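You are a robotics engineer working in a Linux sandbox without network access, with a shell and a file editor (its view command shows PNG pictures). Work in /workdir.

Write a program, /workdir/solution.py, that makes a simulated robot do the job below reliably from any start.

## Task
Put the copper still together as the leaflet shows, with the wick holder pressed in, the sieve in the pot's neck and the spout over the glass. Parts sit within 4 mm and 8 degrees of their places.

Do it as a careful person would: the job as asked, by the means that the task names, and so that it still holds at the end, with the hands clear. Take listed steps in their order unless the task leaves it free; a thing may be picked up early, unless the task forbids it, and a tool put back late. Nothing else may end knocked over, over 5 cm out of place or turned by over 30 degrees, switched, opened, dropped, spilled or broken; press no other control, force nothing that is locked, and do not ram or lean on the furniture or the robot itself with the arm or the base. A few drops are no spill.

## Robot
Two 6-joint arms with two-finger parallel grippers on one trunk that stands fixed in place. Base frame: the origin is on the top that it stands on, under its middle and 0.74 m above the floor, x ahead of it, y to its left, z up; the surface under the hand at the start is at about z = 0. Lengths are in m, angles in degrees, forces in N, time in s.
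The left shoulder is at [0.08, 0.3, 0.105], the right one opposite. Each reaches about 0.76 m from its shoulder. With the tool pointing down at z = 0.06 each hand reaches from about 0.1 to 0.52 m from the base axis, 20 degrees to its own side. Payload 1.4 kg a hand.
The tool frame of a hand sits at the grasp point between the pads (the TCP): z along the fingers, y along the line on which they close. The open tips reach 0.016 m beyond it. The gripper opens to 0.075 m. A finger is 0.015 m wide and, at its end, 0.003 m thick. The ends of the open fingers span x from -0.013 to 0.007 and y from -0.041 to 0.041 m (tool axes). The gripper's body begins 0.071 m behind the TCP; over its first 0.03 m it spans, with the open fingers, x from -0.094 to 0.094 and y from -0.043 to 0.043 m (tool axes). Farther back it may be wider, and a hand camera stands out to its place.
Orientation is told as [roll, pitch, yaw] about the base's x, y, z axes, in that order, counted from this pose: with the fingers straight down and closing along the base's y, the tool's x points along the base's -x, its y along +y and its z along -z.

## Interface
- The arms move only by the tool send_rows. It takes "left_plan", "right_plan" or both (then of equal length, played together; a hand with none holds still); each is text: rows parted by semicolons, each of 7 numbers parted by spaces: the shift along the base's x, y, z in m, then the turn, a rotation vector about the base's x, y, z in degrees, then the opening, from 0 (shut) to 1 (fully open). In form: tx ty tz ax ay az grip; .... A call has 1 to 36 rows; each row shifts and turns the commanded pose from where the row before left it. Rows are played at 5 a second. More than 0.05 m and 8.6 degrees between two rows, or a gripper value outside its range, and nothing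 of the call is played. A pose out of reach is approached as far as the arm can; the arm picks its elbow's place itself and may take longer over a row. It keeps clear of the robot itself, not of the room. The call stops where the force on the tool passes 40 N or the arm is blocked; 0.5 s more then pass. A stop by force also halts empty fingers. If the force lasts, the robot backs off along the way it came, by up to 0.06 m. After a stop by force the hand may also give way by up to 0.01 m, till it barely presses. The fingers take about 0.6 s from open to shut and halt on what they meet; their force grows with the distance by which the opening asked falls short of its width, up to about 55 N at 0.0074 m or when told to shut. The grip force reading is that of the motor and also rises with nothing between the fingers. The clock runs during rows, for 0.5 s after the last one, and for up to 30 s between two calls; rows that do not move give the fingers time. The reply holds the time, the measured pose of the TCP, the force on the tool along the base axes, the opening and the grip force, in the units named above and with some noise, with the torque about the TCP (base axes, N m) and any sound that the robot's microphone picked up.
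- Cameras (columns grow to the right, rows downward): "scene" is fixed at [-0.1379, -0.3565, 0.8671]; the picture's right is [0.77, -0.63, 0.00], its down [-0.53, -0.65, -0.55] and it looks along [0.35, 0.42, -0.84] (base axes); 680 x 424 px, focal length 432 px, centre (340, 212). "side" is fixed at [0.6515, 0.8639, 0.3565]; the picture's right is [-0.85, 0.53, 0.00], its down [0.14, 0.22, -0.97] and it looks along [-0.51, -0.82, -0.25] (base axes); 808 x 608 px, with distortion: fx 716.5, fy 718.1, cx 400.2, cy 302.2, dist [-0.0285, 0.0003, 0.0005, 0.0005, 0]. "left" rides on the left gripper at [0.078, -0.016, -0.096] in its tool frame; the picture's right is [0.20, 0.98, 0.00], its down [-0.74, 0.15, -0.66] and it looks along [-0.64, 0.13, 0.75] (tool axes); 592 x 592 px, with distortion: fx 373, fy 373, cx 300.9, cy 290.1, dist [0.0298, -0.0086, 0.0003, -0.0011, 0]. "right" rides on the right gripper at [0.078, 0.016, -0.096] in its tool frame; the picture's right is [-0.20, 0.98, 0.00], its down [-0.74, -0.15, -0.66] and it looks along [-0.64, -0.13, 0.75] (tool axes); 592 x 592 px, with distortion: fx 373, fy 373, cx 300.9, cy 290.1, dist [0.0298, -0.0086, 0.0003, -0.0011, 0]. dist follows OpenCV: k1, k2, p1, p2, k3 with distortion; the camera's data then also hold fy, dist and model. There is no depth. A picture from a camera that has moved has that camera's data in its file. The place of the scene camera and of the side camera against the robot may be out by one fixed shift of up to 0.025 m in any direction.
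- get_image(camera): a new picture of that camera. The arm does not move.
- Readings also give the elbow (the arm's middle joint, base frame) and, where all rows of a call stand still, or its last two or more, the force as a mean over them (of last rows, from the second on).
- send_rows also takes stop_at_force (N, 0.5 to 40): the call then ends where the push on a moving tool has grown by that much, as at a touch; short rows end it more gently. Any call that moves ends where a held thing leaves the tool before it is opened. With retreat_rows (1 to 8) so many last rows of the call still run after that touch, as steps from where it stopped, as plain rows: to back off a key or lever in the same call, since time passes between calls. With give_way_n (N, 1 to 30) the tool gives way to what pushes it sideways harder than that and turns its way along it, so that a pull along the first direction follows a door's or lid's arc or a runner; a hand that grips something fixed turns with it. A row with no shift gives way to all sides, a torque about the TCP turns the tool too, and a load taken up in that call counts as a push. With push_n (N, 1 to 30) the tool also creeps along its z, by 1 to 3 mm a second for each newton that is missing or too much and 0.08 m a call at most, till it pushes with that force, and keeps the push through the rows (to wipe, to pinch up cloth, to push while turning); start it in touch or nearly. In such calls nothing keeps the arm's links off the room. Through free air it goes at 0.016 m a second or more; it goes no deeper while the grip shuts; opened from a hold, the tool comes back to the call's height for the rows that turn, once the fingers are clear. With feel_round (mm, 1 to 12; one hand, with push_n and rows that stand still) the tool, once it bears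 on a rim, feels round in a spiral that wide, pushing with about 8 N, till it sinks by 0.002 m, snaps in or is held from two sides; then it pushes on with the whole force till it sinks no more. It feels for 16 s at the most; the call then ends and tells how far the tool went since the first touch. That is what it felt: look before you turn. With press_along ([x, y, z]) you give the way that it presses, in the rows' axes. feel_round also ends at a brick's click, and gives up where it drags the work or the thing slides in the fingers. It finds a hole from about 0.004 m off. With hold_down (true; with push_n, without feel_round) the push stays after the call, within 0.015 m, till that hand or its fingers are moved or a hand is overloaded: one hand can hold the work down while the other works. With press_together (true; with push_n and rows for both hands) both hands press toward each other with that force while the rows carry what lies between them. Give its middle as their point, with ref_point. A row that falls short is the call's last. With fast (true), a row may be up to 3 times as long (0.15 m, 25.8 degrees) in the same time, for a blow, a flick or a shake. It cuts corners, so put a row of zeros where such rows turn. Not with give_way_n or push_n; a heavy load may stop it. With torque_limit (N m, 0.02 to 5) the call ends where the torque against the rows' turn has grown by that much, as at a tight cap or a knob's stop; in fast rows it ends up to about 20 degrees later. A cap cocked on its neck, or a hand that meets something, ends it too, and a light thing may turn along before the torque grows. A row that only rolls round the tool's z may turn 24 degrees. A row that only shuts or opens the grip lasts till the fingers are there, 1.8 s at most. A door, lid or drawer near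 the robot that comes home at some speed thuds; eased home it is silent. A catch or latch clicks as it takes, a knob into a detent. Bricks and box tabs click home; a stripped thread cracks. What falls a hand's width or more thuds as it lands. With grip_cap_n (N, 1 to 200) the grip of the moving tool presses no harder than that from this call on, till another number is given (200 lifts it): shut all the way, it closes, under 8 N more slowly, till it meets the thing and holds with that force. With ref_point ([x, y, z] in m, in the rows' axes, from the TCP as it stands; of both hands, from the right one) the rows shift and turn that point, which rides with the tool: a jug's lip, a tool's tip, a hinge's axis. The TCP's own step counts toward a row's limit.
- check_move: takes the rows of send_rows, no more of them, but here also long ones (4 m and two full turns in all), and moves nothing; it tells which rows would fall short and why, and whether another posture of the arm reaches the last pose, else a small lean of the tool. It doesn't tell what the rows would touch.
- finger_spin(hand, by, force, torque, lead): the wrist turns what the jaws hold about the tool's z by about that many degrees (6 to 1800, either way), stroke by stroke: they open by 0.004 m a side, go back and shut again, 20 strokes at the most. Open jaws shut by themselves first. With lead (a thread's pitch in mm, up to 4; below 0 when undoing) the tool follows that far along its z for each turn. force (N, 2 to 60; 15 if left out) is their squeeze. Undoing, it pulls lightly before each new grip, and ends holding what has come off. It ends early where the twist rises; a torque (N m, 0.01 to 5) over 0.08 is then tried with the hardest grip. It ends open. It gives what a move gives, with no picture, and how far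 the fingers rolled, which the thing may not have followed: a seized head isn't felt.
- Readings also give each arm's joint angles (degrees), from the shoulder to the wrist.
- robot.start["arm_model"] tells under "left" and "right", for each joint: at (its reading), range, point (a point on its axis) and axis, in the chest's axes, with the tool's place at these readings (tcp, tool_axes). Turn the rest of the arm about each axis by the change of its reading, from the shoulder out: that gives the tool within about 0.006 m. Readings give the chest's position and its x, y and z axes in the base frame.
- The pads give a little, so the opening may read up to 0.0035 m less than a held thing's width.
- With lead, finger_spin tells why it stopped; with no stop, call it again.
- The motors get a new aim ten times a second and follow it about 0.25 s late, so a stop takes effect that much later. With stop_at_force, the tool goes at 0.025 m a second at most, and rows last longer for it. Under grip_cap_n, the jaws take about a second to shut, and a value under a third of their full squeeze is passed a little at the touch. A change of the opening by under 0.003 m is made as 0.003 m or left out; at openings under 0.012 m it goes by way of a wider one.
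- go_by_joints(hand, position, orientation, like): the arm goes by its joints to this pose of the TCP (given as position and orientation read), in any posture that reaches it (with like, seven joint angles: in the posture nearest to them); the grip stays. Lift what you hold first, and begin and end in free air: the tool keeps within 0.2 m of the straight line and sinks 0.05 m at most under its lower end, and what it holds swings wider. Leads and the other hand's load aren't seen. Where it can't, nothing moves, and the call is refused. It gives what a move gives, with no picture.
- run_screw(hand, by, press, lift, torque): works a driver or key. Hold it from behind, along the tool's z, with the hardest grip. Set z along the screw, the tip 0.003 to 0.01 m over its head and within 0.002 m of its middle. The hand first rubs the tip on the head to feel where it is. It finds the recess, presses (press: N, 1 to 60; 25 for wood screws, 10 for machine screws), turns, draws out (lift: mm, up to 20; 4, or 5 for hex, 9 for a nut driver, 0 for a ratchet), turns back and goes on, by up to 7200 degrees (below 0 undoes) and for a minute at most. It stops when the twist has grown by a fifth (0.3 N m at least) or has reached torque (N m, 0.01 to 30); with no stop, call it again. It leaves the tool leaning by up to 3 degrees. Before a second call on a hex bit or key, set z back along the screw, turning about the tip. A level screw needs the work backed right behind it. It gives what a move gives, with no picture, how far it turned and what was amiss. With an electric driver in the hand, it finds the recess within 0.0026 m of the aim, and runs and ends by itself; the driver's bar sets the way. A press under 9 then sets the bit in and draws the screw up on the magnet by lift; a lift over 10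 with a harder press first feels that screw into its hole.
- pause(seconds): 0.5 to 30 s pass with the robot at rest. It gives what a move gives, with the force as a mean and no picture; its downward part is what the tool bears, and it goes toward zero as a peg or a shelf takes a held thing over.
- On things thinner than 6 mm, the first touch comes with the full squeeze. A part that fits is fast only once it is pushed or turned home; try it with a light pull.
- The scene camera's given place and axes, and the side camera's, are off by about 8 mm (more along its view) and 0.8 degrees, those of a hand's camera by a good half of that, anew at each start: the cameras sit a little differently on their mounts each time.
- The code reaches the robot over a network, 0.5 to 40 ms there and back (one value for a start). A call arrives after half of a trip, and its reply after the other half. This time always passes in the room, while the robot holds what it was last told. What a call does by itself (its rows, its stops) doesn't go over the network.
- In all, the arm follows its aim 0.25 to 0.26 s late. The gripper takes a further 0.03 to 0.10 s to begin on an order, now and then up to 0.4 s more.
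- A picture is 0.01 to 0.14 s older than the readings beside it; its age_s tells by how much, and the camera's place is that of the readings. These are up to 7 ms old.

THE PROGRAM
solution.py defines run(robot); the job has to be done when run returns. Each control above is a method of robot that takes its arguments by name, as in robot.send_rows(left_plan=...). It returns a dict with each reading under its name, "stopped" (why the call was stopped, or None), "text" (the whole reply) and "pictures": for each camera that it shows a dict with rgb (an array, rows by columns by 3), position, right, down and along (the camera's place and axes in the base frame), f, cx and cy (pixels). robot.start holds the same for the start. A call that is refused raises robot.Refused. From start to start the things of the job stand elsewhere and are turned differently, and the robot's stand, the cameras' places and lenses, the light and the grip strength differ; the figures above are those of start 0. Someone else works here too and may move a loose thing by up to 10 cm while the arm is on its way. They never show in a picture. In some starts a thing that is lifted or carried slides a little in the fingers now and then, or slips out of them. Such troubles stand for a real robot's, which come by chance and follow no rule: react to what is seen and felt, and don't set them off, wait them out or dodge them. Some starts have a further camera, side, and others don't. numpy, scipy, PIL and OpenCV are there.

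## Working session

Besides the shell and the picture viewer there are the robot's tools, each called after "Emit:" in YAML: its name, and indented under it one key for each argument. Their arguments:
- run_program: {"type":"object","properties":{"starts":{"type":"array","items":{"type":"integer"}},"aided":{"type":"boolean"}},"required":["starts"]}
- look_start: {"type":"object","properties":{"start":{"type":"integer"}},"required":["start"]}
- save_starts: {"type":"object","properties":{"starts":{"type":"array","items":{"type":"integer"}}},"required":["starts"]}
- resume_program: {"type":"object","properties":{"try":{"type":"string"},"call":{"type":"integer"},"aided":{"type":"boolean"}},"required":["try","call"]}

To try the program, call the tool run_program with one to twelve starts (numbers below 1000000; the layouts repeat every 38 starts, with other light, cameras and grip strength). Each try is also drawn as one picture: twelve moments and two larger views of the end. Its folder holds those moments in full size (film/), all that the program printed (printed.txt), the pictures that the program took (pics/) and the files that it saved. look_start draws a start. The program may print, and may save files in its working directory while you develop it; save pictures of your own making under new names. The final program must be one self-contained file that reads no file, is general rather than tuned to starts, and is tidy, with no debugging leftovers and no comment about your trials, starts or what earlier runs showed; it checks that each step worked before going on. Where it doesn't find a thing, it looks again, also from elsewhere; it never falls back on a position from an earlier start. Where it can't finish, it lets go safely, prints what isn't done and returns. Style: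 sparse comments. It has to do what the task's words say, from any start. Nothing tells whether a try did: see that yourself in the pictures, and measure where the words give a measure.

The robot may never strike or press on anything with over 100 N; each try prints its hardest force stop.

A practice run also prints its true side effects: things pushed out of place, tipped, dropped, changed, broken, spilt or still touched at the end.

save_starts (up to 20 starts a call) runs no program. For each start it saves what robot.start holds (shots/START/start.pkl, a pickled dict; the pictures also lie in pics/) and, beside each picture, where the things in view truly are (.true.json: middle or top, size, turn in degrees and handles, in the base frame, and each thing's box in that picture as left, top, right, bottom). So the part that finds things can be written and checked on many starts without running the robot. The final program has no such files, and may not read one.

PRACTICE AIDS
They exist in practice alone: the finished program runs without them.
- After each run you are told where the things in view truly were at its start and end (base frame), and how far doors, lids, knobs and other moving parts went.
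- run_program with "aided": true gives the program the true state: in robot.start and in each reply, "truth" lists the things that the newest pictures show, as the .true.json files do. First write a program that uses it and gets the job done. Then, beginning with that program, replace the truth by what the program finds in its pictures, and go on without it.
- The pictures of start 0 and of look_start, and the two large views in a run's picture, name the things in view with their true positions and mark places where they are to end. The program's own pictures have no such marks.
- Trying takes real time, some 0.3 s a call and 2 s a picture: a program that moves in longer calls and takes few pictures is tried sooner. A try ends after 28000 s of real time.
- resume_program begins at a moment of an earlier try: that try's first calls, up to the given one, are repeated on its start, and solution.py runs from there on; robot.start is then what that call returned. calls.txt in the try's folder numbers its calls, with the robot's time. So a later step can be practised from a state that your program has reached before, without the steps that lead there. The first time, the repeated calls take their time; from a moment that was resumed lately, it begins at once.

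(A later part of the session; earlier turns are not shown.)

```bash
cd /workdir; ls; wc -l src/*.py; tail -3 tmp/h0.log; cat tmp/lr.txt; ps aux | grep -c hog.py
```

```text
build.py
data
dev
pics
runs
shots
solution.py
src
start0
tmp
   157 src/a_kin.py
   218 src/b_geom.py
    94 src/c_models.py
   398 src/d_world.py
   139 src/e_motion.py
    68 src/f_net.py
   522 src/g_sight.py
   389 src/h_plan.py
   450 src/i_job.py
  2435 total
488500 0.5433
492483 0.5489
496520 0.5486
0.0025 1e7 2e7
3
```

```bash
cd /workdir; sed -n 1,520p src/i_job.py
```

```text
from h_plan import *


# ---------------------------------------------------------------- the job

PARKS = DEG * np.array([[turn, -20, 75, 65, 0, 0] for turn in (-70, -35, 0, 35, 70)])
LET_GO = np.r_[[1.5 * MM] * 2, 3 * MM, [2.5 * DEG] * 3]
FEET = {'trivet': LEGS, 'pail': [(0, 0, 0), (25, 0, 0)], 'pipe': [(0, 0, 81), (130, 0, 0)]}
PROBES = MM * np.array([(0, 0, 0), (0, 0, 0), (0, 0, 0), (2, 0, 0), (-2, 0, 0), (0, 2, 0), (0, -2, 0)])
CELLS = np.mgrid[-0.14:0.67:0.04, -0.82:0.83:0.04, 0.02:0.03].reshape(3, -1).T


def feet(name):
    return np.array(FEET.get(name, [(0, 0, 0)])) * MM


class Job(Driver):
    def __init__(self, robot):
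        super().__init__(robot, World())
        self.done, self.unloaded = [], {}
        self.strikes, self.unfound, self.pressed, self.stow = Counter(), set(), False, False
        self.matches, self.trusted = {}, set()

    def play(self, arm, postures, gap=None, **options):
        stopped, name = super().play(arm, postures, gap, **options), arm.load
        if name and (arm.gap < 2 * MM or 'left the tool' in str(stopped)):
            self.drop(arm)
            raise Moved(f'the {name} has slipped out of the hand')
        return stopped

    # ------------------------------------------------------------ looking

    def look(self, arm):
        """Takes a picture in, and forgets the things that are not where they were."""
        world = self.world
        shot = self.robot.get_image(camera=arm.hand)['pictures'][arm.hand]
        sure = [name for name in FIXTURES if world.proof.get(name, 0) > 0.75]
        sight = Sight(world, arm, shot, self.done)
        sought = SHAPES if arm.hand in self.trusted else FIXTURES
        self.matches = matches = sight.absorb([name for name in sought if name not in self.done + sure])
        for name, match in matches.items():
            if match.score > 0.5 or name in sure or world.holder(name):
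                self.strikes[name] = 0
            elif match.score < 0.15 and match.shown > 0.6 and match.area > (800 if name in self.done else 250):
                self.strikes[name] += 1
                if self.strikes[name] > (2 if name in self.done else 0):
                    self.forget(name)
        return matches

    def forget(self, name):
        self.world.forget(name)
        self.strikes[name] = 0
        if name in self.done:
            del self.done[self.done.index(name):]

    def view(self, points, weights, spans, arms=None):
        """Looks at the points with the free arm that can do it best. Returns that arm, or None."""
        world = self.world
        options = [(*choose_view(world, arm, points, weights, spans, self.rng), arm)
                   for arm in arms or world.arms.values() if not arm.load]
        worth, q, arm = max(options, key=lambda option: option[0])
        try:
            if worth > 0:
                self.go(arm, q, FULL)
                self.look(arm)
                return arm
        except Trouble as trouble:
            print(trouble)
        return None

    def shown(self, arm, points, spans):
        camera = arm.tool() @ arm.lens()
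        return quality(camera, points, spans) * unhidden(self.world, arm, camera[:3, 3], points)

    def inspect(self, name, span=0.2, about=None):
        """Looks at the thing, or at what lies close about these points of it. Returns the arm that did, or None."""
        points = SHAPES[name].balls[:, :3]
        points = points[::7] if about is None else points[cKDTree(about).query(points)[0] < 0.02]
        points, ones = apply(self.world.where(name), points), np.ones(len(points))
        for stretch in (1, 1.3, 1.8):
            if arm := self.view(points, ones, ones * stretch * max(span, 1.8 * SHAPES[name].radius)):
                return arm
        return None

    def find(self, needed, doubted):
        """Looks over the table, and closely at whatever hints at a thing, till all are known and the doubted ones clearly."""
        world, spans, unseen = self.world, np.array([[0.36], [0.2]]) + 0 * CELLS[:, 0], np.ones((2, len(CELLS)))

        def around(point, width):
            return np.exp(-(norm((CELLS - point)[:, :2]) / width) ** 2)

        for count in range(90):
            missing = [name for name in SHAPES if name not in world.poses]
            if count == 50:
                self.unfound.update(missing)
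            missing = [name for name in missing if name in needed or name not in self.unfound]
            hints = sum(around(world.centre(name), 0.03) for name in doubted if world.proof.get(name, 1) < 0.55) * unseen[1]
            if not missing and (hints.max() < 0.1 or count > 50):
                return
            hints += sum(around(world.clues[name], 0.03) for name in missing if name in world.clues) * unseen[1]
            likely = sum(0.03 + around(world.last_seen[name], 0.15) if name in world.last_seen else 1 for name in missing)
            weights = unseen * [[1], [0.04]] * likely * world.on_table(CELLS) + [[0], [25]] * hints
            weights *= world.gaps(CELLS, 0, PARTS, table=False) > -5 * MM
            some = weights > 1e-4 * weights.max()
            arm = self.view(CELLS[some.nonzero()[1]], weights[some], spans[some]) if some.any() else None
            if arm:
                unseen *= 1 - 0.85 * self.shown(arm, CELLS + 0.015 * UP, spans)
            unseen *= np.where(weights == weights.max(), 0.8, 1)
        raise Lost(f'cannot find the {" and the ".join(missing)}')

    def seek_spout(self):
        """Looks at the pail from all sides. A spout that stays hidden is taken to be where no picture reached."""
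        world = self.world
        turned = world.where('pail') @ spin(2, np.arange(0, 360, 15) * DEG)
        points = apply(turned, SHAPES['pail'].solids[1].path[1:2])[:, 0]
        unseen, spans = 0.01 + (world.gaps(points, 0, ['pail']) > 0), np.full(len(points), 0.24)
        for _ in range(4):
            if arm := self.view(points, unseen ** 3, spans):
                unseen *= 1 - 0.9 * self.shown(arm, points, spans)
            if world.spout_seen or 'pail' not in world.poses:
                return
        way = apply(inv(world.where('pail')), unseen ** 3 @ points / (unseen ** 3).sum())
        world.poses['pail'] = world.poses['pail'] @ spin(2, np.arctan2(way[1], way[0]))

    def watch(self, arm, doubt=0.25):
        """Looks at how the load lies in the hand. Returns whether that could be told."""
        for scale in (1, 8):
            self.world.shake(arm.load, wobble(self.world.poses[arm.load], arm.tool(), scale * doubt))
            score = self.look(arm).get(arm.load, Match()).score
            if score > 0.55:
                break
        return score > 0.45

    def calibrate(self, arm):
        """Looks at the board till it is clear how the hand truly points."""
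        world, good = self.world, 0
        for _ in range(12):
            points = CELLS[norm(CELLS - [0.33, 0, 0]) < 0.25]
            if 'board' in world.poses:
                points = apply(world.poses['board'], SHAPES['board'].balls[:, :3])
            weights = self.rng.random(len(points)) ** 4
            if self.view(points, weights, np.full(len(points), 0.4 - 0.08 * good), [arm]):
                match = self.matches.get('board', Match())
                good += match.score > 0.75 and match.area > 10000
            if good == 2:
                break
        self.trusted.add(arm.hand)

    # ------------------------------------------------------------ single moves

    def make_way(self, arm, postures):
        """Parks the other arm clear of these postures."""
        other = self.world.other(arm)
        points, radii = arm.balls(postures, FULL)
        spots, sizes = other.balls(PARKS, FULL)
        worth = np.minimum([separation(points, radii, spot, sizes).min() for spot in spots], 0.12)
        worth += 3 * self.world.clearance(other, PARKS, FULL, alone=True) - 0.03 * travel(PARKS, other.q)
        if travel(PARKS[worth.argmax()], other.q) > 0.02:
            self.go(other, PARKS[worth.argmax()])

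    def withdraw(self, arm, gap):
        self.grip(arm, gap)
        self.reach(arm, arm.tool() @ shift(-BACK * UP), 0.25)

    def pick(self, name, move):
        """Takes the part up, or from the other hand, unless it turns out to lie elsewhere."""
        world, arm, giver = self.world, move.arm, self.world.holder(name)
        planned = move.leave @ world.poses[name] if giver else world.poses[name]
        grip = inv(planned) @ move.take

        def target(back):
            if name not in world.poses:
                raise Moved(f'the {name} has gone')
            T = world.where(name)
            T = turned_like(name, T, planned) @ grip
            if apart(move.take, T) > 7 * MM:
                raise Moved(f'the {name} lies elsewhere')
            return T @ shift(-back * UP)

        q = arm.solve(move.take @ shift(-np.array([0.12, 0.095, 0.07, BACK])[:, None] * UP))
        if giver:
            self.make_way(giver, giver.solve(move.leave[None]))
            self.go(giver, giver.solve(move.leave))
            self.settle(giver, move.leave, [PADS], 2 * MM)
            self.watch(giver)
        else:
            self.make_way(arm, q)
        for outlook in q[:3][(room(q[:3]) > 2 * DEG) & (world.clearance(arm, q[:3], FULL) > 0.015)][:1]:
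            self.go(arm, outlook, FULL)
            self.look(arm)
        self.go(arm, arm.solve(target(BACK)), move.gap)
        self.look(arm)
        way = arm.solve(np.array([target(0), target(BACK / 2)]))
        if world.clearance(arm, way, move.gap, [name], alone=True, tips=2.5).min() < -4 * MM:
            raise Trouble(f'something is in the way of the {name}')
        self.settle(arm, target(BACK - 5 * MM), np.zeros((1, 3)), 1.5 * MM)
        try:
            self.reach(arm, target(6 * MM), 0.2)
            self.look(arm)
            self.settle(arm, target(0), [move.depth * UP], 0.9 * MM)
            self.grip(arm, 0, grip_cap_n=30 if name == 'glass' else 200)
            if arm.gap < 2 * MM or abs(arm.gap + MM - move.width) > (8 if name == 'wick' else 5) * MM:
                world.loosen(name, 3 * LET_GO)
                world.proof[name] = 0
                raise Trouble(f'the fingers missed the {name}')
        except Trouble:
            self.withdraw(arm, move.gap)
            raise
        if giver:
            self.load(arm, self.unload(giver))
            self.withdraw(giver, opening(giver.gap + MM, TIGHT))
            self.watch(arm, 1)
        else:
            taken, world.rested[name] = arm.tool(), world.poses[name]
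            self.load(arm, name)
            self.reach(arm, shift(LIFT * UP) @ taken, 0.15)
            if not self.watch(arm):
                self.reach(arm, taken, 0.1, free=False)
                self.release(arm, move.gap)
                raise Trouble(f'the {name} is not held well')

    def load(self, arm, name):
        T = inv(arm.tool()) @ self.world.where(name)
        self.world.put(name, T, np.repeat([0.5 * MM, 0.3 * DEG], 3), 1)
        self.world.shake(name, about_pads(T, np.diag([0, 1.5 * MM, 0]), 1.5 * DEG * np.eye(3)))
        arm.load, self.unloaded[arm.hand] = name, self.friction[arm.hand].terms[:, 0].copy()
        self.friction[arm.hand].reload()

    def unload(self, arm):
        world, name = self.world, arm.load
        T, arm.load, self.stow = world.where(name), None, False
        world.put(name, T, LET_GO, 0.6)
        world.last_seen[name] = world.centre(name)
        self.friction[arm.hand].reload(self.unloaded[arm.hand])
        return name

    def release(self, arm, gap):
        self.unload(arm)
        self.withdraw(arm, gap)
        self.look(arm)

    def drop(self, arm):
        """The load is gone: into its seat if it was just above it, or else who knows where."""
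        world, name = self.world, self.unload(arm)
        if SEATS[name][0] in (*self.done, 'board') and norm((world.where(name) - seat(world, name))[:2, 3]) < 0.015:
            world.put(name, turned_like(name, seat(world, name), world.where(name)), 3 * LET_GO, 0.6)
            self.reach(arm, arm.tool() @ shift(-BACK * UP), 0.25)
            self.inspect(name)
        else:
            self.forget(name)

    def lay(self, name, move):
        """Puts the part down on the table."""
        world, arm = self.world, move.arm

        def target(height):
            return shift((height - lowest(name, move.leave @ world.poses[name])) * UP) @ move.leave

        self.make_way(arm, arm.solve(target(LIFT)[None]))
        self.go(arm, arm.solve(target(LIFT)))
        planned = world.poses[name]
        self.watch(arm)
        if apart(planned, world.poses[name]) > 8 * MM:
            raise Moved(f'the {name} has slid in the fingers')
        self.reach(arm, target(4 * MM), 0.2)
        self.sink(arm, target(-MM), lambda: lowest(name, world.where(name)))
        self.release(arm, move.gap)

    def insert(self, name, move):
        """Lets the part down into its seat."""
        world, arm, depth = self.world, move.arm, SEATS[name][2] * MM

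        def target(height, aside=np.zeros(3)):
            if SEATS[name][0] not in world.poses:
                raise Moved(f'the {SEATS[name][0]} has gone')
            T = turned_like(name, seat(world, name), move.leave @ world.poses[name])
            return shift(height * UP + aside) @ T @ inv(world.poses[name])

        def hover(height, aside=np.zeros(3)):
            self.settle(arm, target(height, aside), apply(world.poses[name], feet(name)), 0.65 * MM)

        def height():
            return (apply(world.where(name), feet(name)) - apply(seat(world, name), feet(name)))[:, 2].max()

        def watch(doubt=0.25):
            self.stow = not self.watch(arm, doubt)
            if self.stow:
                raise Trouble(f'cannot tell how the {name} lies in the hand')
            if apart(move.leave, target(0)) > 12 * MM:
                raise Moved(f'the {name} has slid in the fingers')

        self.make_way(arm, arm.solve(target(headroom(name))[None]))
        self.go(arm, arm.solve(target(headroom(name) + 0.015)))
        clear, spotter = arm.tool(), None
        watch()
        try:
            if headroom(name) > depth:
                hover(headroom(name) + 4 * MM)
                watch()
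            for count, aside in enumerate(PROBES):
                self.reach(arm, target(depth + 4 * MM), 0.15)
                watch()
                if spotter:
                    self.look(spotter)
                elif count or name == 'pipe':
                    spotter = self.inspect(name, about=feet(name))
                hover(depth + 1.5 * MM, aside)
                self.sink(arm, target(max(depth - 7 * MM, -2 * MM), aside), lambda: height() - max(depth - 7 * MM, 0))
                world.loosen(arm.hand, ARM_DOUBT[18:])
                watch(0.5)
                if spotter:
                    self.look(spotter)
                if height() < max(depth - 4 * MM, 0.55 * depth):
                    break
            else:
                self.stow = True
                raise Trouble(f'the {name} does not go in')
        except Trouble:
            if arm.load:
                self.reach(arm, shift((clear - arm.tool())[2, 3] * UP) @ arm.tool(), 0.15, free=False)
            raise
        if height() > MM:
            self.sink(arm, shift(-(height() + 2 * MM) * UP) @ arm.tool(), lambda: height() + 0.5 * MM)
        self.release(arm, move.gap)

    def press(self, name):
        """Pushes the part home with a fingertip on either side of its middle."""
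        world = self.world
        arm, frame = plan_press(world, name)

        def target(height):
            if not self.seated(name, PROUD, 2):
                raise Trouble(f'the {name} is not in its seat')
            return shift(apply(world.where(name), [0, 0, COLLAR]) + height * UP) @ frame

        self.make_way(arm, arm.solve(target(BACK)[None]))
        self.go(arm, arm.solve(target(BACK)), STRADDLE)
        self.look(arm)
        self.reach(arm, target(0.012), 0.2)
        self.look(arm)
        self.settle(arm, target(2 * MM), [0.015 * UP], 0.8 * MM)
        above, idle, force, push = arm.tool(), self.force(arm), np.zeros(3), PUSH
        for _ in range(12):
            step = np.clip((force - push * UP) / 1500, -0.012, 0.012) - 0.001 * UP
            self.play(arm, arm.solve(shift(np.linspace(0, step, 4)[[1, 2, 3, 3]]) @ arm.tool(self.aimed(arm))))
            force = self.force(arm) - idle
            if 'snap' in self.reply['text']:
                push = min(push, max(force[2] + 8, 20))
            if force[2] > push - 2:
                self.pressed = True
                break
        self.reach(arm, above, 0.1, free=False)
        self.reach(arm, shift(BACK * UP) @ above, 0.2)
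        world.loosen(name, LET_GO)
        self.look(arm)
        self.pressed = self.pressed and self.seated(name)

    # ------------------------------------------------------------ the steps in their order

    def seated(self, name, proud=0.0, slack=1.0):
        world = self.world
        if not {name, SEATS[name][0], *(['coil'] if name == 'pipe' else [])} <= set(world.poses) or world.holder(name):
            return False
        if name == 'pail' and not world.spout_seen:
            return False
        T = turned_like(name, seat(world, name), world.where(name))
        marks = [CUP] if name == 'coil' else feet(name) if name in FEET else [SHAPES[name].centre]
        miss = apply(world.where(name), marks) - apply(T, marks)
        miss[:, 2] -= np.clip(miss[:, 2], 0, proud)
        return norm(miss).max() < 3 * MM * slack and norm(offset(T, world.where(name))[3:]) < 6 * DEG * slack + 10 * proud

    def accept(self, name):
        T = turned_like(name, seat(self.world, name), self.world.where(name))
        self.world.assume(name, T, [0.5 * MM, 0.5 * MM, 0.3 * MM, *[0.012 if name == 'coil' else 0.005] * 2, 1])
        self.done.append(name)

    def advance(self, name):
        """Takes one step for the sake of this part."""
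        world, proud = self.world, PROUD if name == 'wick' and not self.pressed else 0
        self.find([name, *FIXTURES], [name] if name not in world.poses or not self.seated(name, proud, 6) else [])
        if not set(earlier(name)) <= set(self.done):
            return
        if name == 'pail' and name in world.poses and not world.spout_seen and not world.holder(name):
            self.seek_spout()
        for span in (0.18, 0.24):
            if self.seated(name, proud, 6) and not self.seated(name, proud):
                world.loosen(name, LET_GO)
                self.inspect(name, span)
        if self.seated(name, proud) and proud:
            self.press(name)
        elif self.seated(name, slack=1.3):
            self.accept(name)
        elif name in world.poses and set(earlier(name)) <= set(self.done):
            self.shift(next_move(world, name, self.stow or (name == 'pail' and not world.spout_seen), self.rng))

    def shift(self, move):
        """Makes the move. Where it fails, the hand is to come another way next time."""
        step, tool = (self.lay if move.lay_by else self.insert, move.leave) if move.arm.load else (self.pick, move.take)
        try:
            step(move.name, move)
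        except Trouble as trouble:
            if not isinstance(trouble, Moved):
                self.world.shunned[move.arm.hand].append(tool)
            raise

    def review(self):
        """Looks the finished still over; a part that is out of its seat has to be done again."""
        for name in ('dome', 'pail', 'trivet'):
            if name in self.done:
                self.inspect(name, 0.3)
        self.done = list(takewhile(lambda name: self.seated(name, slack=2), self.done))

    def assemble(self):
        if not self.world.poses:
            for arm in self.world.arms.values():
                self.glide(arm, [DEG * np.array([0, 15, 70, 70, 0, 0]), REST])
            for arm in self.world.arms.values():
                self.calibrate(arm)
            self.find(FIXTURES, PARTS)
        effort = Counter()
        while todo := [name for name in PARTS if name not in self.done]:
            effort[todo[0]] += 1
            if effort[todo[0]] > 45:
                raise Lost(f'gave up on the {todo[0]}')
            try:
                self.advance(todo[0])
                if len(self.done) == len(PARTS):
                    self.review()
            except Trouble as trouble:
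                print(trouble)
                effort[todo[0]] += 2

    def work(self):
        try:
            self.assemble()
        except (Trouble, Lost) as trouble:
            print(trouble)
        for arm in list(self.world.arms.values()) * 3:
            try:
                if arm.load:
                    self.shift(next_move(self.world, arm.load, True, self.rng))
                self.make_way(self.world.other(arm), self.world.other(arm).q[None])
            except Trouble as trouble:
                print(trouble)
        todo = [name for name in PARTS if name not in self.done]
        print(f'not in place: {", ".join(todo)}' if todo else 'the still is put together')


def run(robot):
    Job(robot).work()
```

```bash
cd /workdir; cat src/e_motion.py; cat src/h_plan.py
```

```text
from d_world import *


# ---------------------------------------------------------------- moving

REST = DEG * np.array([0, 10, 70, 60, 0, 0])
BAND, STILL = DEG * np.array([0.25, 0.55, 0.5, 0.5, 0.45, 0.4]), 0.08 * DEG


class Friction:
    """How far each joint's aim has to lead it: a sag, and a dead band in the sense of its travel."""

    def __init__(self):
        self.terms = np.c_[0 * BAND, BAND]
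        self.cov = np.tile(np.diag([0.3 * DEG, 0.12 * DEG]) ** 2, (6, 1, 1))

    def lead(self, sense):
        return self.terms[:, 0] + self.terms[:, 1] * sense

    def reload(self, sag=None):
        """A load was taken up, or put down again."""
        self.cov[1:5, 0, 0] += (0.5 * DEG) ** 2
        if sag is not None:
            self.terms[:, 0] = sag

    def learn(self, lead, step, distance):
        self.cov += np.diag([0.5 * DEG, 0.06 * DEG]) ** 2 * (distance + 0.006)
        h = np.c_[np.ones(6), np.sign(step)]
        spread = (self.cov @ h[..., None])[..., 0]
        gain = spread / (dot(spread, h) + (0.25 * DEG) ** 2)[:, None] * (abs(step) > STILL)[:, None]
        self.terms += gain * (lead - self.lead(np.sign(step)))[:, None]
        self.cov -= gain[:, :, None] * spread[:, None]


def ramp(start, end, pace):
    """Postures from start to end, one for each row, that speed up and slow down."""
    fine = links(np.linspace(start, end, 11))[-1]
    step = offset(fine[:-1], fine[1:])
    effort = 10 * max(norm(step[:, :3]).max() / 0.042, norm(step[:, 3:]).max() / (7.5 * DEG)) / pace
    rising = np.arange(int(np.ceil(effort + 1.34))) + 0.5
    speed = np.minimum(np.minimum(rising, rising[::-1]), 1.5)
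    return start + np.cumsum(speed)[:, None] / speed.sum() * (end - start)


class Driver:
    """Sends rows to the robot and keeps the world's arms up to date."""

    def __init__(self, robot, world):
        self.robot, self.world, self.rng = robot, world, np.random.default_rng(0)
        self.aim = {hand: read_pose(robot.start, hand) for hand in SIDE}
        self.opening = dict.fromkeys(SIDE, 1.0)
        self.friction = {hand: Friction() for hand in SIDE}
        self.read(robot.start)

    def read(self, reply):
        self.reply = reply
        for hand, arm in self.world.arms.items():
            self.world.move(arm, joints(shift(-foot(hand)) @ read_pose(reply, hand)), reply[hand + '_finger_gap'])

    def force(self, arm):
        return np.array(self.reply[arm.hand + '_contact_force'])

    def aimed(self, arm):
        return joints(shift(-foot(arm.hand)) @ self.aim[arm.hand])

    def play(self, arm, postures, gap=None, **options):
        """Plays one row for each posture. Returns why the arm stopped, or None."""
        hand = arm.hand
        if gap is not None:
            self.opening[hand] = float(np.clip(gap / FULL, 0, 1))
        aims = np.r_[[self.aim[hand]], shift(foot(hand)) @ links(np.array(postures))[-1]]
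        steps = offset(aims[:-1], aims[1:]) / [1, 1, 1, DEG, DEG, DEG]
        pieces = 1 + np.maximum(norm(steps[:, :3]) / 0.049, norm(steps[:, 3:]) / 8.5).astype(int)
        steps = np.repeat(steps / pieces[:, None], pieces, 0)
        for first in range(0, len(steps), 36):
            rows = [' '.join(f'{v:.6f}' for v in (*step, self.opening[hand])) for step in steps[first:first + 36]]
            try:
                reply = self.robot.send_rows(**{hand + '_plan': ';'.join(rows)}, **options)
            except self.robot.Refused as refusal:
                self.aim[hand] = aims[0] if first == 0 else read_pose(self.reply, hand)
                return f'refused: {refusal}'
            self.read(reply)
            stopped = reply['stopped'] or ('out of reach' if 'out of reach' in reply['text'] else None)
            if stopped:
                self.aim[hand] = read_pose(reply, hand)
                return stopped
        self.aim[hand] = aims[-1]
        return None

    def glide(self, arm, postures, pace=1.0, gap=None, free=True):
        """Takes the joints through the postures, allowing for their friction, and learns about it if nothing is touched."""
        friction, origin = self.friction[arm.hand], arm.q
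        rows, start, lead = [], origin, self.aimed(arm) - origin
        for end in postures:
            step = end - start
            lead = np.where(abs(step) > STILL, friction.lead(np.sign(step)), lead)
            rows += list(np.clip(ramp(start, end, pace) + lead, *LIMITS))
            start = end
        stopped = self.play(arm, rows, gap)
        if stopped:
            raise Trouble(f'the {arm.hand} arm was stopped: {stopped}')
        if free:
            friction.learn(rows[-1] - arm.q, step, travel(arm.q, origin))

    def go(self, arm, goal, gap=None):
        path = route(self.world, arm, goal, max(arm.gap, gap or 0), self.rng)
        if path is None:
            raise Trouble(f'no free way for the {arm.hand} arm')
        self.glide(arm, path, 0.6 if arm.load else 0.9, gap)

    def reach(self, arm, T, pace=0.3, gap=None, free=True):
        """Moves the tool in a straight line."""
        step = offset(arm.tool(), T)
        postures = arm.solve(nudge(arm.tool(), np.linspace(0, 1, int(norm(step[:3]) / 0.05) + 2)[1:, None] * step))
        if room(postures).min() < -DEG:
            raise Trouble(f"the place is out of the {arm.hand} arm's reach")
        self.glide(arm, postures, pace, gap, free)

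    def settle(self, arm, T, points, tolerance):
        """Brings these points of the tool close to where T has them."""
        for k in range(7):
            self.reach(arm, T, 0.12)
            if norm((apply(arm.tool(), points) - apply(T, points)) * [1, 1, 0.6]).max() < tolerance * (1 + k / 8):
                return

    def sink(self, arm, T, left):
        """Lets the tool down to T, and aims lower while only friction keeps it short. left() is the way still to go."""
        idle = self.force(arm)[2]
        for extra in np.arange(4) * 3 * MM:
            before = left()
            self.reach(arm, shift(-extra * UP) @ T, 0.05, free=False)
            if left() < 1.5 * MM or self.force(arm)[2] > idle + 6 or (extra and before - left() < 0.8 * MM):
                return

    def grip(self, arm, gap, **options):
        for _ in range(3):
            if not (stopped := self.play(arm, [self.aimed(arm)] * 3, gap, **options)):
                return
        raise Trouble(f'the {arm.hand} hand was stopped: {stopped}')
from g_sight import *


# ---------------------------------------------------------------- where the parts belong

# What each part sits on, where on it, and how far it is let down into it (mm).
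SEATS = {
    'burner': ('board', (0, 0, 20), 7),
    'wick': ('burner', (0, 0, 20.8), 9.2),
    'trivet': ('board', (0, 0, 20), 12),
    'pot': ('trivet', (0, 0, 60.2), 7.7),
    'sieve': ('pot', (0, 0, 71), 18.7),
    'column': ('pot', (0, 0, 78.3), 11.6),
    'dome': ('column', (0, 0, 45), 11.8),
    'glass': ('board', (196, 0, 20), 5),
    'pail': ('board', (130, 0, 70), 14),
    'coil': ('pail', (0, 0, 2.5), 30.5),
    'pipe': ('dome', (0, 0, -19.2), 12),
    'thermometer': ('pipe', (0, 0, 116.5), 16.2),
}
FOLDS = {'trivet': 3, 'pail': 1, 'pipe': 1}
NECK, CUP = 74 * MM * UP, 122 * MM * UP


def seat(world, name):
    base, at, _ = SEATS[name]
    p = apply(world.where(base), np.array(at) * MM)
    if name != 'pipe':
        return shift(p) @ spin(2, heading(world.where('board')))
    neck, cup = apply(world.where('dome'), NECK), apply(world.where('coil'), CUP)
    way = unit((cup - neck) * [1, 1, 0])
    spare = (cup - neck) @ way - 130 * MM
    return shift(np.r_[neck[:2], p[2]] + 0.3 * spare * way) @ spin(2, np.arctan2(way[1], way[0]))


def headroom(name):
    """How far above its seat the part is clear of everything."""
    return (87.2 if name == 'coil' else SEATS[name][2]) * MM


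def turned_like(name, T, model):
    """T turned about its axis to the model's heading, as far as the part's symmetry allows."""
    angle = heading(inv(T) @ model)
    pitch = 2 * np.pi / FOLDS[name] if name in FOLDS else 1e-6
    return T @ spin(2, pitch * np.round(angle / pitch))


def unrolled(name, T):
    if name in FOLDS:
        return T
    return pose((spin(2, np.arctan2(T[1, 2], T[0, 2])) @ spin(1, tilt(T)))[:3, :3], T[:3, 3])


# ---------------------------------------------------------------- grips

Zone = namedtuple('Zone', 'width spots cost frame wall turns', defaults=(0, np.eye(4), 0, (0,)))
Grips = namedtuple('Grips', 'frames widths depths costs grace')
BACK, LIFT = 45 * MM, 25 * MM


def on_arc(index):
    path = SHAPES['pipe'].solids[2].path
    way = path[index + 1] - path[index - 1]
    return shift(path[index]) @ spin(1, np.arctan2(way[0], way[2]))


def askew(name):
    """Zones in which the jaws take a small turned part by two opposite corners."""
    rz = SHAPES[name].solids[0].rz
    rz = np.r_[rz, rz * [-1, 1]]
    for angle in DEG * np.arange(15, 91, 15):
        along = rz @ [np.cos(angle), np.sin(angle)]
        a, b = rz[along > along.max() - 1e-6].mean(0), rz[along < along.min() + 1e-6].mean(0)
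        if np.ptp(along) > 0.88 * norm(a - b):
            yield Zone(np.ptp(along) / MM, [(0, 11.5)], 3, shift([0, *(a + b) / 2]) @ spin(0, angle))


# The jaws close across the z axis of a zone's frame, or across a wall round it.
# A spot is a height along that axis and how far beyond the TCP it is held (mm).
ZONES = {
    'burner': [Zone(47.8, [(14, 8), (15, 11), (17, 11), (10, 3)])],
    'wick': [Zone(22, [(15, 11), (18, 11), (17, 8)]), *askew('wick')],
    'trivet': [Zone(10.2, [(63, 3)], wall=42.8, turns=range(0, 120, 15)),
               Zone(7.2, [(35, 6)], 3, shift([0, 0.043, 0]), turns=range(0, 360, 30)),
               *(Zone(9.8, [(0, 4)], 3, spin(2, a * DEG) @ shift([0.0428, 0, 0.063]) @ spin(0, np.pi / 2), turns=(0, 180))
                 for a in (0, 30, 60))],
    'pot': [Zone(48, [(81, 0), (83, 6), (80, 10)])],
    'sieve': [Zone(12.2, [(29, 4), (30, 9), (32, 11)]), Zone(39.6, [(1.2, 10)], 3)],
    'column': [Zone(47.8, [(42, 0), (44, 7), (30, 0)])],
    'dome': [Zone(19, [(67, 4), (68, 9)]), Zone(58.8, [(29, 2)], 2)],
    'glass': [Zone(39.8, [(27, 0), (29, 6), (20, 3)])],
    'pail': [Zone(3.9, [(83, 7)], wall=35.5, turns=range(0, 360, 15)), Zone(71, [(62, 5)], 1, turns=range(0, 360, 15))],
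    'coil': [Zone(18, [(102.5, 8), (105, 10), (108, 4)]), Zone(50.6, [(62, -3), (62, 6)], 2), Zone(10, [(22, 8)], 4)],
    'pipe': [*(Zone(9.6, [(0, depth)], cost, on_arc(k), turns=range(0, 360, 30))
               for k, cost in ((12, 0.5), (17, 0), (22, 0.2)) for depth in (2, 12.5)),
             *(Zone(9.6, [(0, 12.5)], 2.5, on_arc(k), turns=(90, 270)) for k in (7, 28, 33)),
             Zone(12.2, [(122, 4), (122, 11)], 1.5, turns=range(0, 360, 30))],
    'thermometer': [Zone(29.8, [(24.7, 3), (24.7, 8), (23, 11.5), (21, 12)]), *askew('thermometer')],
}
PAD = np.array([(x, 0, z) for z in np.arange(15.5, -35, -4)
                for x in np.linspace(0.71 * z - 16, 6.5, int(7 - z / 5))]) * MM


@cache
def grips(name):
    """The tool's poses in the part's frame at which the hand fits round it."""
    shape, arm, found = SHAPES[name], Arm('left'), []
    rolls = spin(2, np.arange(6) * np.pi / 3 if name == 'coil' else np.zeros(1))

    def distance(frames, points):
        points = apply(frames, points)
        return np.min([shape.distance(apply(T, points.reshape(-1, 3))) for T in rolls], 0).reshape(points.shape[:2])

    for zone in ZONES[name]:
        leans = np.arange(-180, 180, 15 if name == 'pipe' or zone.cost > 2 else 7.5)
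        height, depth, side, turn, lean = np.array([(*spot, side, turn, lean) for spot in zone.spots for turn in zone.turns
                                                    for side in {zone.wall, -zone.wall} for lean in leans]).T
        frames = (zone.frame @ spin(2, turn * DEG) @ shift(np.c_[0 * side, side, height] * MM) @ spin(1, lean * DEG)
                  @ pose(DOWN) @ shift(np.c_[4 * (side != 0), 0 * side, -depth] * MM))
        width = zone.width * MM
        gap = min(width + (22 if zone.wall else 16) * MM, FULL)
        balls, pads = arm.hand_balls(gap), PAD + [0, width / 2 + (3.5 if zone.wall else 0.8) * MM, 0]
        ok, least = np.ones(len(frames), bool), np.where(balls[:, 3] < 11 * MM, min(4 * MM, (gap - width) / 3), 8 * MM)
        for back in (0, 0.012, 0.025):
            ok[ok] = (distance(frames[ok] @ shift(-back * UP), balls[:, :3]) - balls[:, 3] > least).all(1)
        ok[ok] = distance(frames[ok], np.r_[pads, pads * [1, -1, 1]]).min(1) > 0
        v = apply(inv(frames @ arm.lens()), [[0, 0, 0]])[:, 0]
        unseen = np.clip(abs(v[:, 1] / np.maximum(v[:, 2], MM) + 0.2) - 0.4, 0, 0.6)
        cost = zone.cost + 0.5 * (depth / 11) ** 2 + unseen + (lean / (30 if zone.wall else 150)) ** 2
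        found.append([frames[ok], np.full(ok.sum(), width), depth[ok] * MM, cost[ok], np.zeros(ok.sum())])
    return Grips(*map(np.concatenate, zip(*found)))


# ---------------------------------------------------------------- plans

Move = namedtuple('Move', 'name arm width gap depth take leave lay_by')
Care = namedtuple('Care', 'play clearance room')
EASY, TIGHT, GRAZING = Care(14 * MM, 4 * MM, 3 * DEG), Care(8 * MM, 2 * MM, 2 * DEG), Care(4 * MM, -2.5 * MM, 1.5 * DEG)
LAYS = {name: [spin(1, angle * DEG) for angle in {'wick': (0, 90), 'coil': (90,), 'thermometer': (57, 90, 100)}.get(name, (0,))]
        for name in PARTS}
LAYS['pipe'] = attitudes('pipe', [94])
UNDERSIDE = np.r_[LINK_BALLS[3], CAMERA_BALLS, FINGER_BALLS[[0, 1, -6]]]


def opening(width, care):
    return min(max(width, 10 * MM) + care.play, FULL)


def stations(arm, tools, lift):
    """The postures at the part, drawn back from it, and raised."""
    return arm.solve(np.array([tools, tools @ shift(-BACK * UP), shift(lift * UP) @ tools]))


class Place:
    """A pose of a part, and what it costs each arm to hold it there with each grip and turn."""

    def __init__(self, world, name, T, lift, choice, care, without=()):
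        self.world, self.lift, self.choice, self.care, self.without = world, lift, choice, care, [name, *without]
        count = FOLDS.get(name, 24 if abs(T[2, 2]) > 0.99 else 48)
        self.turned, self.centre = T @ spin(2, np.arange(count) * 2 * np.pi / count), apply(T, SHAPES[name].centre)
        self.cost, self.checked = np.full((2, len(choice.frames), count), np.inf, np.float32), [False, False]
        rows = np.einsum('tj,gjk->gtk', self.turned[:, 2], choice.frames)
        low = rows[..., :3] @ UNDERSIDE[:, :3].T + rows[..., 3:] - UNDERSIDE[:, 3]
        low[..., -3:] -= abs(rows[..., 1:2]) * choice.widths[:, None, None] / 2
        grip, turn = np.nonzero(low.min(-1) > -3 * MM * choice.grace[:, None])
        tools = self.turned[turn] @ choice.frames[grip]
        for k, arm in enumerate(world.arms.values()):
            reach = norm(tools[:, :2, 3] - foot(arm.hand)[:2])
            near = np.flatnonzero(reach < 0.76)
            near = near[room(arm.solve(tools[near])) > 0]
            spare = room(stations(arm, tools[near], lift)).min(0)
            cost = 2 * np.maximum(1 - spare / (15 * DEG), 0) ** 2 + (reach[near] / 0.5) ** 2
            cost += sum(4 * (apart(tools[near], tried) < 0.018) for tried in world.shunned[arm.hand] if len(near))
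            self.cost[k, grip[near], turn[near]] = np.where(spare > care.room * (1 - choice.grace[grip[near]]), cost, np.inf)
        self.best = self.cost.min(2)
        points = apply(shift(LIFT / 2 * UP) @ T, SHAPES[name].balls[:, :3])
        if (world.gaps(points, SHAPES[name].balls[:, 3], [*self.without, *FIXTURES, *earlier(name)]) < -MM).any():
            self.best, self.checked = self.best + np.inf, [True, True]

    def check(self, k):
        """Adds the cost of coming close to other things."""
        arm = list(self.world.arms.values())[k]
        for width in np.unique(self.choice.widths):
            grip, turn = np.nonzero(np.isfinite(self.cost[k]) & (self.choice.widths == width)[:, None])
            at, back, raised = stations(arm, self.turned[turn] @ self.choice.frames[grip], self.lift)
            spare, least = np.full(len(at), FAR), self.care.clearance - 6 * MM * self.choice.grace[grip]
            for q in (at, back, (at + back) / 2, raised):
                for some in np.array_split(np.flatnonzero(spare > least), len(at) // 300 + 1):
                    if len(some):
                        spare[some] = np.minimum(spare[some], self.world.clearance(
                            arm, q[some], opening(width, self.care), self.without, alone=True, tips=2.5))
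            cost = 3 * np.maximum(1 - spare / 0.022, 0) ** 2 + np.maximum(2 - spare / MM, 0)
            self.cost[k, grip, turn] += np.where(spare > least, cost, np.inf)
        self.best, self.checked[k] = self.cost.min(2), True

    def checked_best(self):
        for k in (0, 1):
            if not self.checked[k]:
                self.check(k)
        return self.best

    def tool(self, k, grip):
        return self.turned[self.cost[k, grip].argmin()] @ self.choice.frames[grip]


def earlier(name):
    return PARTS[:PARTS.index(name)]


def lay_bys(world, name, count, avoid):
    """Poses on free parts of the table, clear of some points, in which the part can be put down."""
    grid = apply(world.where('board'), np.mgrid[-0.48:0.6:0.015, -0.27:0.33:0.015, 0.005:0.006].reshape(3, -1).T)
    taken = np.min([world.gaps(grid + z * UP, 0, [name], table=False) for z in (0, 0.025, 0.055)], 0) < 8 * MM
    taken |= ~world.on_table(grid, -0.03)
    cells, shape, lays = grid[~taken, :2], SHAPES[name], LAYS[name]
    if len(avoid) and world.holder(name) and abs(tilt(np.array(lays)) - tilt(world.rested[name])).min() > 10 * DEG:
        lays = [*lays, pose(world.rested[name][:3, :3])]
    reach = np.sort([norm(cells - foot(hand)[:2]) for hand in SIDE], 0)
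    free = np.min([cKDTree(grid[taken, :2]).query(cells)[0], reach[0] - 0.11, norm(cells) - 0.08], 0)
    worth = 10 * np.minimum(free, 0.11) - 4 * abs(reach[0] - 0.35) - 3 * np.maximum(reach[1] - 0.45, 0)
    size = max(norm(apply(R, shape.balls[:, :3] - shape.centre)[:, :2]).max() for R in lays)
    worth[(free < size + 0.01) | (reach[0] < 0.17)] = -np.inf
    for point in avoid:
        worth[norm(cells - point[:2]) < size + 0.13] = -np.inf
    found = []
    for _ in range(count):
        if worth.max() == -np.inf:
            break
        cell = cells[worth.argmax()]
        worth[norm(cells - cell) < 0.28 / np.sqrt(count)] = -np.inf
        for R in lays:
            for yaw in np.arange(0, 360 / FOLDS.get(name, 1), 30 if name in FOLDS or abs(R[2, 2]) < 0.999 else 360):
                T = spin(2, yaw * DEG) @ R
                found.append(shift([*cell - apply(T, shape.centre)[:2], -lowest(name, T)]) @ T)
    return found


def cheapest(places, goals, in_hand, price):
    """The cheapest moves to one of the first places, each as (from, arm, grip, to), and their cost."""
    costs, legs, source, best = np.array([place.best for place in places]), [], None, ([], np.inf)
    for _ in range(4):
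        down = (in_hand + costs).reshape(len(places), -1)
        legs.append((down.argmin(1), source))
        if down[:goals].min() < best[1]:
            moves, to = [], down[:goals].min(1).argmin()
            for how, origin in legs[::-1]:
                k, grip = divmod(how[to], costs.shape[2])
                moves.insert(0, (None if origin is None else origin[k, grip], k, grip, to))
                to = moves[0][0]
            best = moves, down[:goals].min()
        up = down.min(1)[:, None, None] + costs + price
        up[:goals] = np.inf
        source, in_hand = up.argmin(0), up.min(0)
    return best


def hands_apart(arms, frames, widths, care):
    """Whether two hands fit round one part together, and each can draw back from it."""
    a, b = (np.r_[arm.hand_balls(width), arm.hand_balls(opening(width, care))] for arm, width in zip(arms, widths))
    between = shift(np.array([0, 0.02, 0])[:, None] * UP) @ inv(frames[0]) @ frames[1] @ shift(-np.array([0, 0, 0.02])[:, None] * UP)
    return separation(apply(between, b[:, :3]), 1.4 * b[:, 3], a[:, :3], 1.4 * a[:, 3]).min() > care.clearance / 2


def meeting(world, name, arms, frames, care, rng):
    """The cost of the best pose in mid-air at which both arms can hold the part with these grips, and that pose."""
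    T = pose(Rotation.random(1500, rng).as_matrix(), rng.uniform([0.12, -0.3, 0.08], [0.5, 0.3, 0.28], (1500, 3)))
    T = T[world.on_table(T[:, :3, 3], -0.05)] @ shift(-SHAPES[name].centre)
    for arm, frame in zip(arms, frames):
        T = T[room(arm.solve(T @ frame)) > 2 * care.room]
    q = [arm.solve(T @ frame @ shift(-np.array([0, BACK])[:, None, None] * UP)) for arm, frame in zip(arms, frames)]
    spare, shape = np.minimum(*map(room, q)).min(0), SHAPES[name].balls
    if not len(T):
        return np.inf, None
    (a, ra), (b, rb) = (arm.balls(postures[0], FULL) for arm, postures in zip(arms, q))
    links_end = sum(map(len, LINK_BALLS[:3]))
    clear = np.min([separation(a, ra, b[:, :links_end], rb[:links_end]), separation(b, rb, a[:, :links_end], ra[:links_end]),
                    world.gaps(apply(T, shape[:, :3]), shape[:, 3], [name]).min(1),
                    *(world.clearance(arm, some, FULL, [name], alone=True) for arm, both in zip(arms, q) for some in both)], 0)
    cost = 3 * np.maximum(1 - spare / (20 * DEG), 0) ** 2 + 3 * np.maximum(1 - clear / FAR, 0) ** 2 + 5 * T[:, 2, 3]
    cost[(spare < 2 * care.room) | (clear < 0.02)] = np.inf
    return cost.min(), T[cost.argmin()]


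def hand_over(world, name, choice, care, holding, finishing, rng):
    """A pass from hand to hand, given what each grip costs before and after it: the giver, both grips and both tools' poses."""
    arms, count, found = list(world.arms.values()), FOLDS.get(name, 24), []
    cost = holding[:, :, None] + finishing[::-1, None]
    if cost.min() == np.inf:
        return None
    odds = np.exp((cost.min() - cost) / 2).ravel()
    for k, i, j in zip(*np.unravel_index(rng.choice(len(odds), 2000, p=odds / odds.sum()), cost.shape)):
        pair, frames = (arms[k], arms[1 - k]), (choice.frames[i], spin(2, 2 * np.pi * rng.integers(count) / count) @ choice.frames[j])
        if frames[0][:3, 2] @ frames[1][:3, 2] < 0.4 and hands_apart(pair, frames, choice.widths[[i, j]], care):
            found.append((*meeting(world, name, pair, frames, care, rng), k, i, j, frames))
        if len(found) > 150 or sum(option[0] < np.inf for option in found) > 15:
            break
    price, T, k, i, j, frames = min(found, key=lambda option: option[0] + cost[option[2:5]], default=[np.inf] * 6)
    return (k, i, j, T @ frames[0], T @ frames[1]) if price < np.inf else None


def plan(world, name, care, without=(), avoid=(), rng=None):
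    """The first move on the part's way to its seat, or else to a place clear of the points to avoid. With rng, by a hand-over."""
    arms, holder, choice = list(world.arms.values()), world.holder(name), grips(name)
    price, start, found = choice.costs + 4, None, (None, np.inf)

    def move(k, grip, take, leave, lay_by):
        return Move(name, arms[k], choice.widths[grip], opening(choice.widths[grip], care), choice.depths[grip], take, leave, lay_by)

    if holder:
        choice = Grips(*(np.r_[a, [b]] for a, b in zip(choice, (inv(world.poses[name]), holder.gap + MM, 0, 0, 1))))
        price = np.r_[price, np.inf]
    else:
        start = Place(world, name, unrolled(name, world.where(name)), LIFT, choice, care, without)
        if start.checked_best().min() == np.inf:
            return None
    in_hand = np.full((2, len(price)), np.inf) if holder else start.best + price
    if holder:
        in_hand[arms.index(holder), -1] = 6
    places = [] if len(avoid) else [Place(world, name, seat(world, name), headroom(name) + 0.015, choice, care, without)]
    if rng:
        places += [Place(world, name, T, LIFT, choice, care) for T in lay_bys(world, name, 6, ()) if T[2, 2] > 0.999]
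        finishing = np.min([place.checked_best() + 8 * (place is not places[0]) for place in places], 0) + price
        if not (way := hand_over(world, name, choice, care, in_hand, finishing, rng)):
            return None
        k, i, j, giving, taking = way
        return move(1 - k, j, taking, giving, True) if holder else move(k, i, start.tool(k, i), giving, True)
    for count, enough in ((0, 12), (6, 19), (24, np.inf)):
        places += [Place(world, name, T, LIFT, choice, care, without) for T in lay_bys(world, name, count, avoid)]
        while places:
            moves, cost = cheapest(places, len(places) if len(avoid) else 1, in_hand, price)
            open_points = [(places[j], k) for i, k, _, to in moves for j in (i, to) if j is not None and not places[j].checked[k]]
            if moves and not open_points:
                _, k, grip, to = moves[0]
                found = move(k, grip, start and start.tool(k, grip), places[to].tool(k, grip), to > 0 or len(avoid) > 0), cost
            if not open_points:
                break
            open_points[0][0].check(open_points[0][1])
        if found[1] < enough:
            break
    return found[0]


def next_move(world, name, stow, rng):
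    """The next move for the sake of this part: with it, or with another that is in the way. To stow is to put a load down."""
    loads = [arm.load for arm in world.arms.values() if arm.load]
    points = world.where('board')[None, :3, 3] if name in loads else np.array([world.centre(name), seat(world, name)[:3, 3]])

    def attempt(part, without=(), aside=False):
        avoid = points if aside or part != name else ()
        for chance in (None,) if len(avoid) else (None, rng):
            for care in (EASY, TIGHT):
                if move := plan(world, part, care, without, avoid, chance):
                    return move

    for aside in (stow, not stow) if loads else (stow,):
        if move := attempt(loads[0] if loads else name, aside=aside):
            return move
    loose = [part for part in PARTS[PARTS.index(name) + 1:] if part in world.poses and not loads]
    nearness = {part: norm(apply(world.where(part), SHAPES[part].balls[:, :3])[:, None, :2] - points[:, :2]).min() for part in loose}
    loose = [part for part in sorted(loose, key=nearness.get) if nearness[part] < 0.16]
    for count in range(1, len(loose) + 1):
        if attempt(name, loose[:count]):
            for part in loose[count - 1::-1]:
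                if move := attempt(part):
                    return move
    for avoid in ((), points)[::-1 if stow else 1]:
        if move := plan(world, loads[0] if loads else name, GRAZING, (), avoid):
            return move
    raise Trouble(f'no way to bring the {name} to its place')


COLLAR, PROUD, STRADDLE, PUSH = 20.8 * MM, 12 * MM, 10 * MM, 32


def plan_press(world, name):
    """The arm, and the tool's pose from the top of the part, for a push with the fingertips."""
    yaw, lean = DEG * np.mgrid[0:360:15, -40:31:10].reshape(2, -1)
    frames = spin(2, yaw) @ spin(1, lean) @ pose(DOWN) @ shift(np.c_[5 * np.sign(lean), 0 * lean, 0 * lean - 15.5] * MM)
    tools, options = shift(apply(world.where(name), [0, 0, COLLAR])) @ frames, []
    for arm in world.arms.values():
        q = arm.solve(shift(np.array([-0.05, 0, BACK])[:, None, None] * UP) @ tools)
        spare = np.min([world.clearance(arm, some, STRADDLE, [name], alone=True) for some in q[1:]], 0)
        cost = (lean / 0.5) ** 2 + norm(tools[:, :2, 3] - foot(arm.hand)[:2]) - np.minimum(room(q).min(0), 0.2) * 5
        cost[(room(q).min(0) < 2 * DEG) | (spare < 4 * MM)] = np.inf
        options.append((cost.min(), arm, frames[cost.argmin()]))
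    cost, arm, frame = min(options, key=lambda option: option[0])
    if cost == np.inf:
        raise Trouble(f'no way to press the {name}')
    return arm, frame
```

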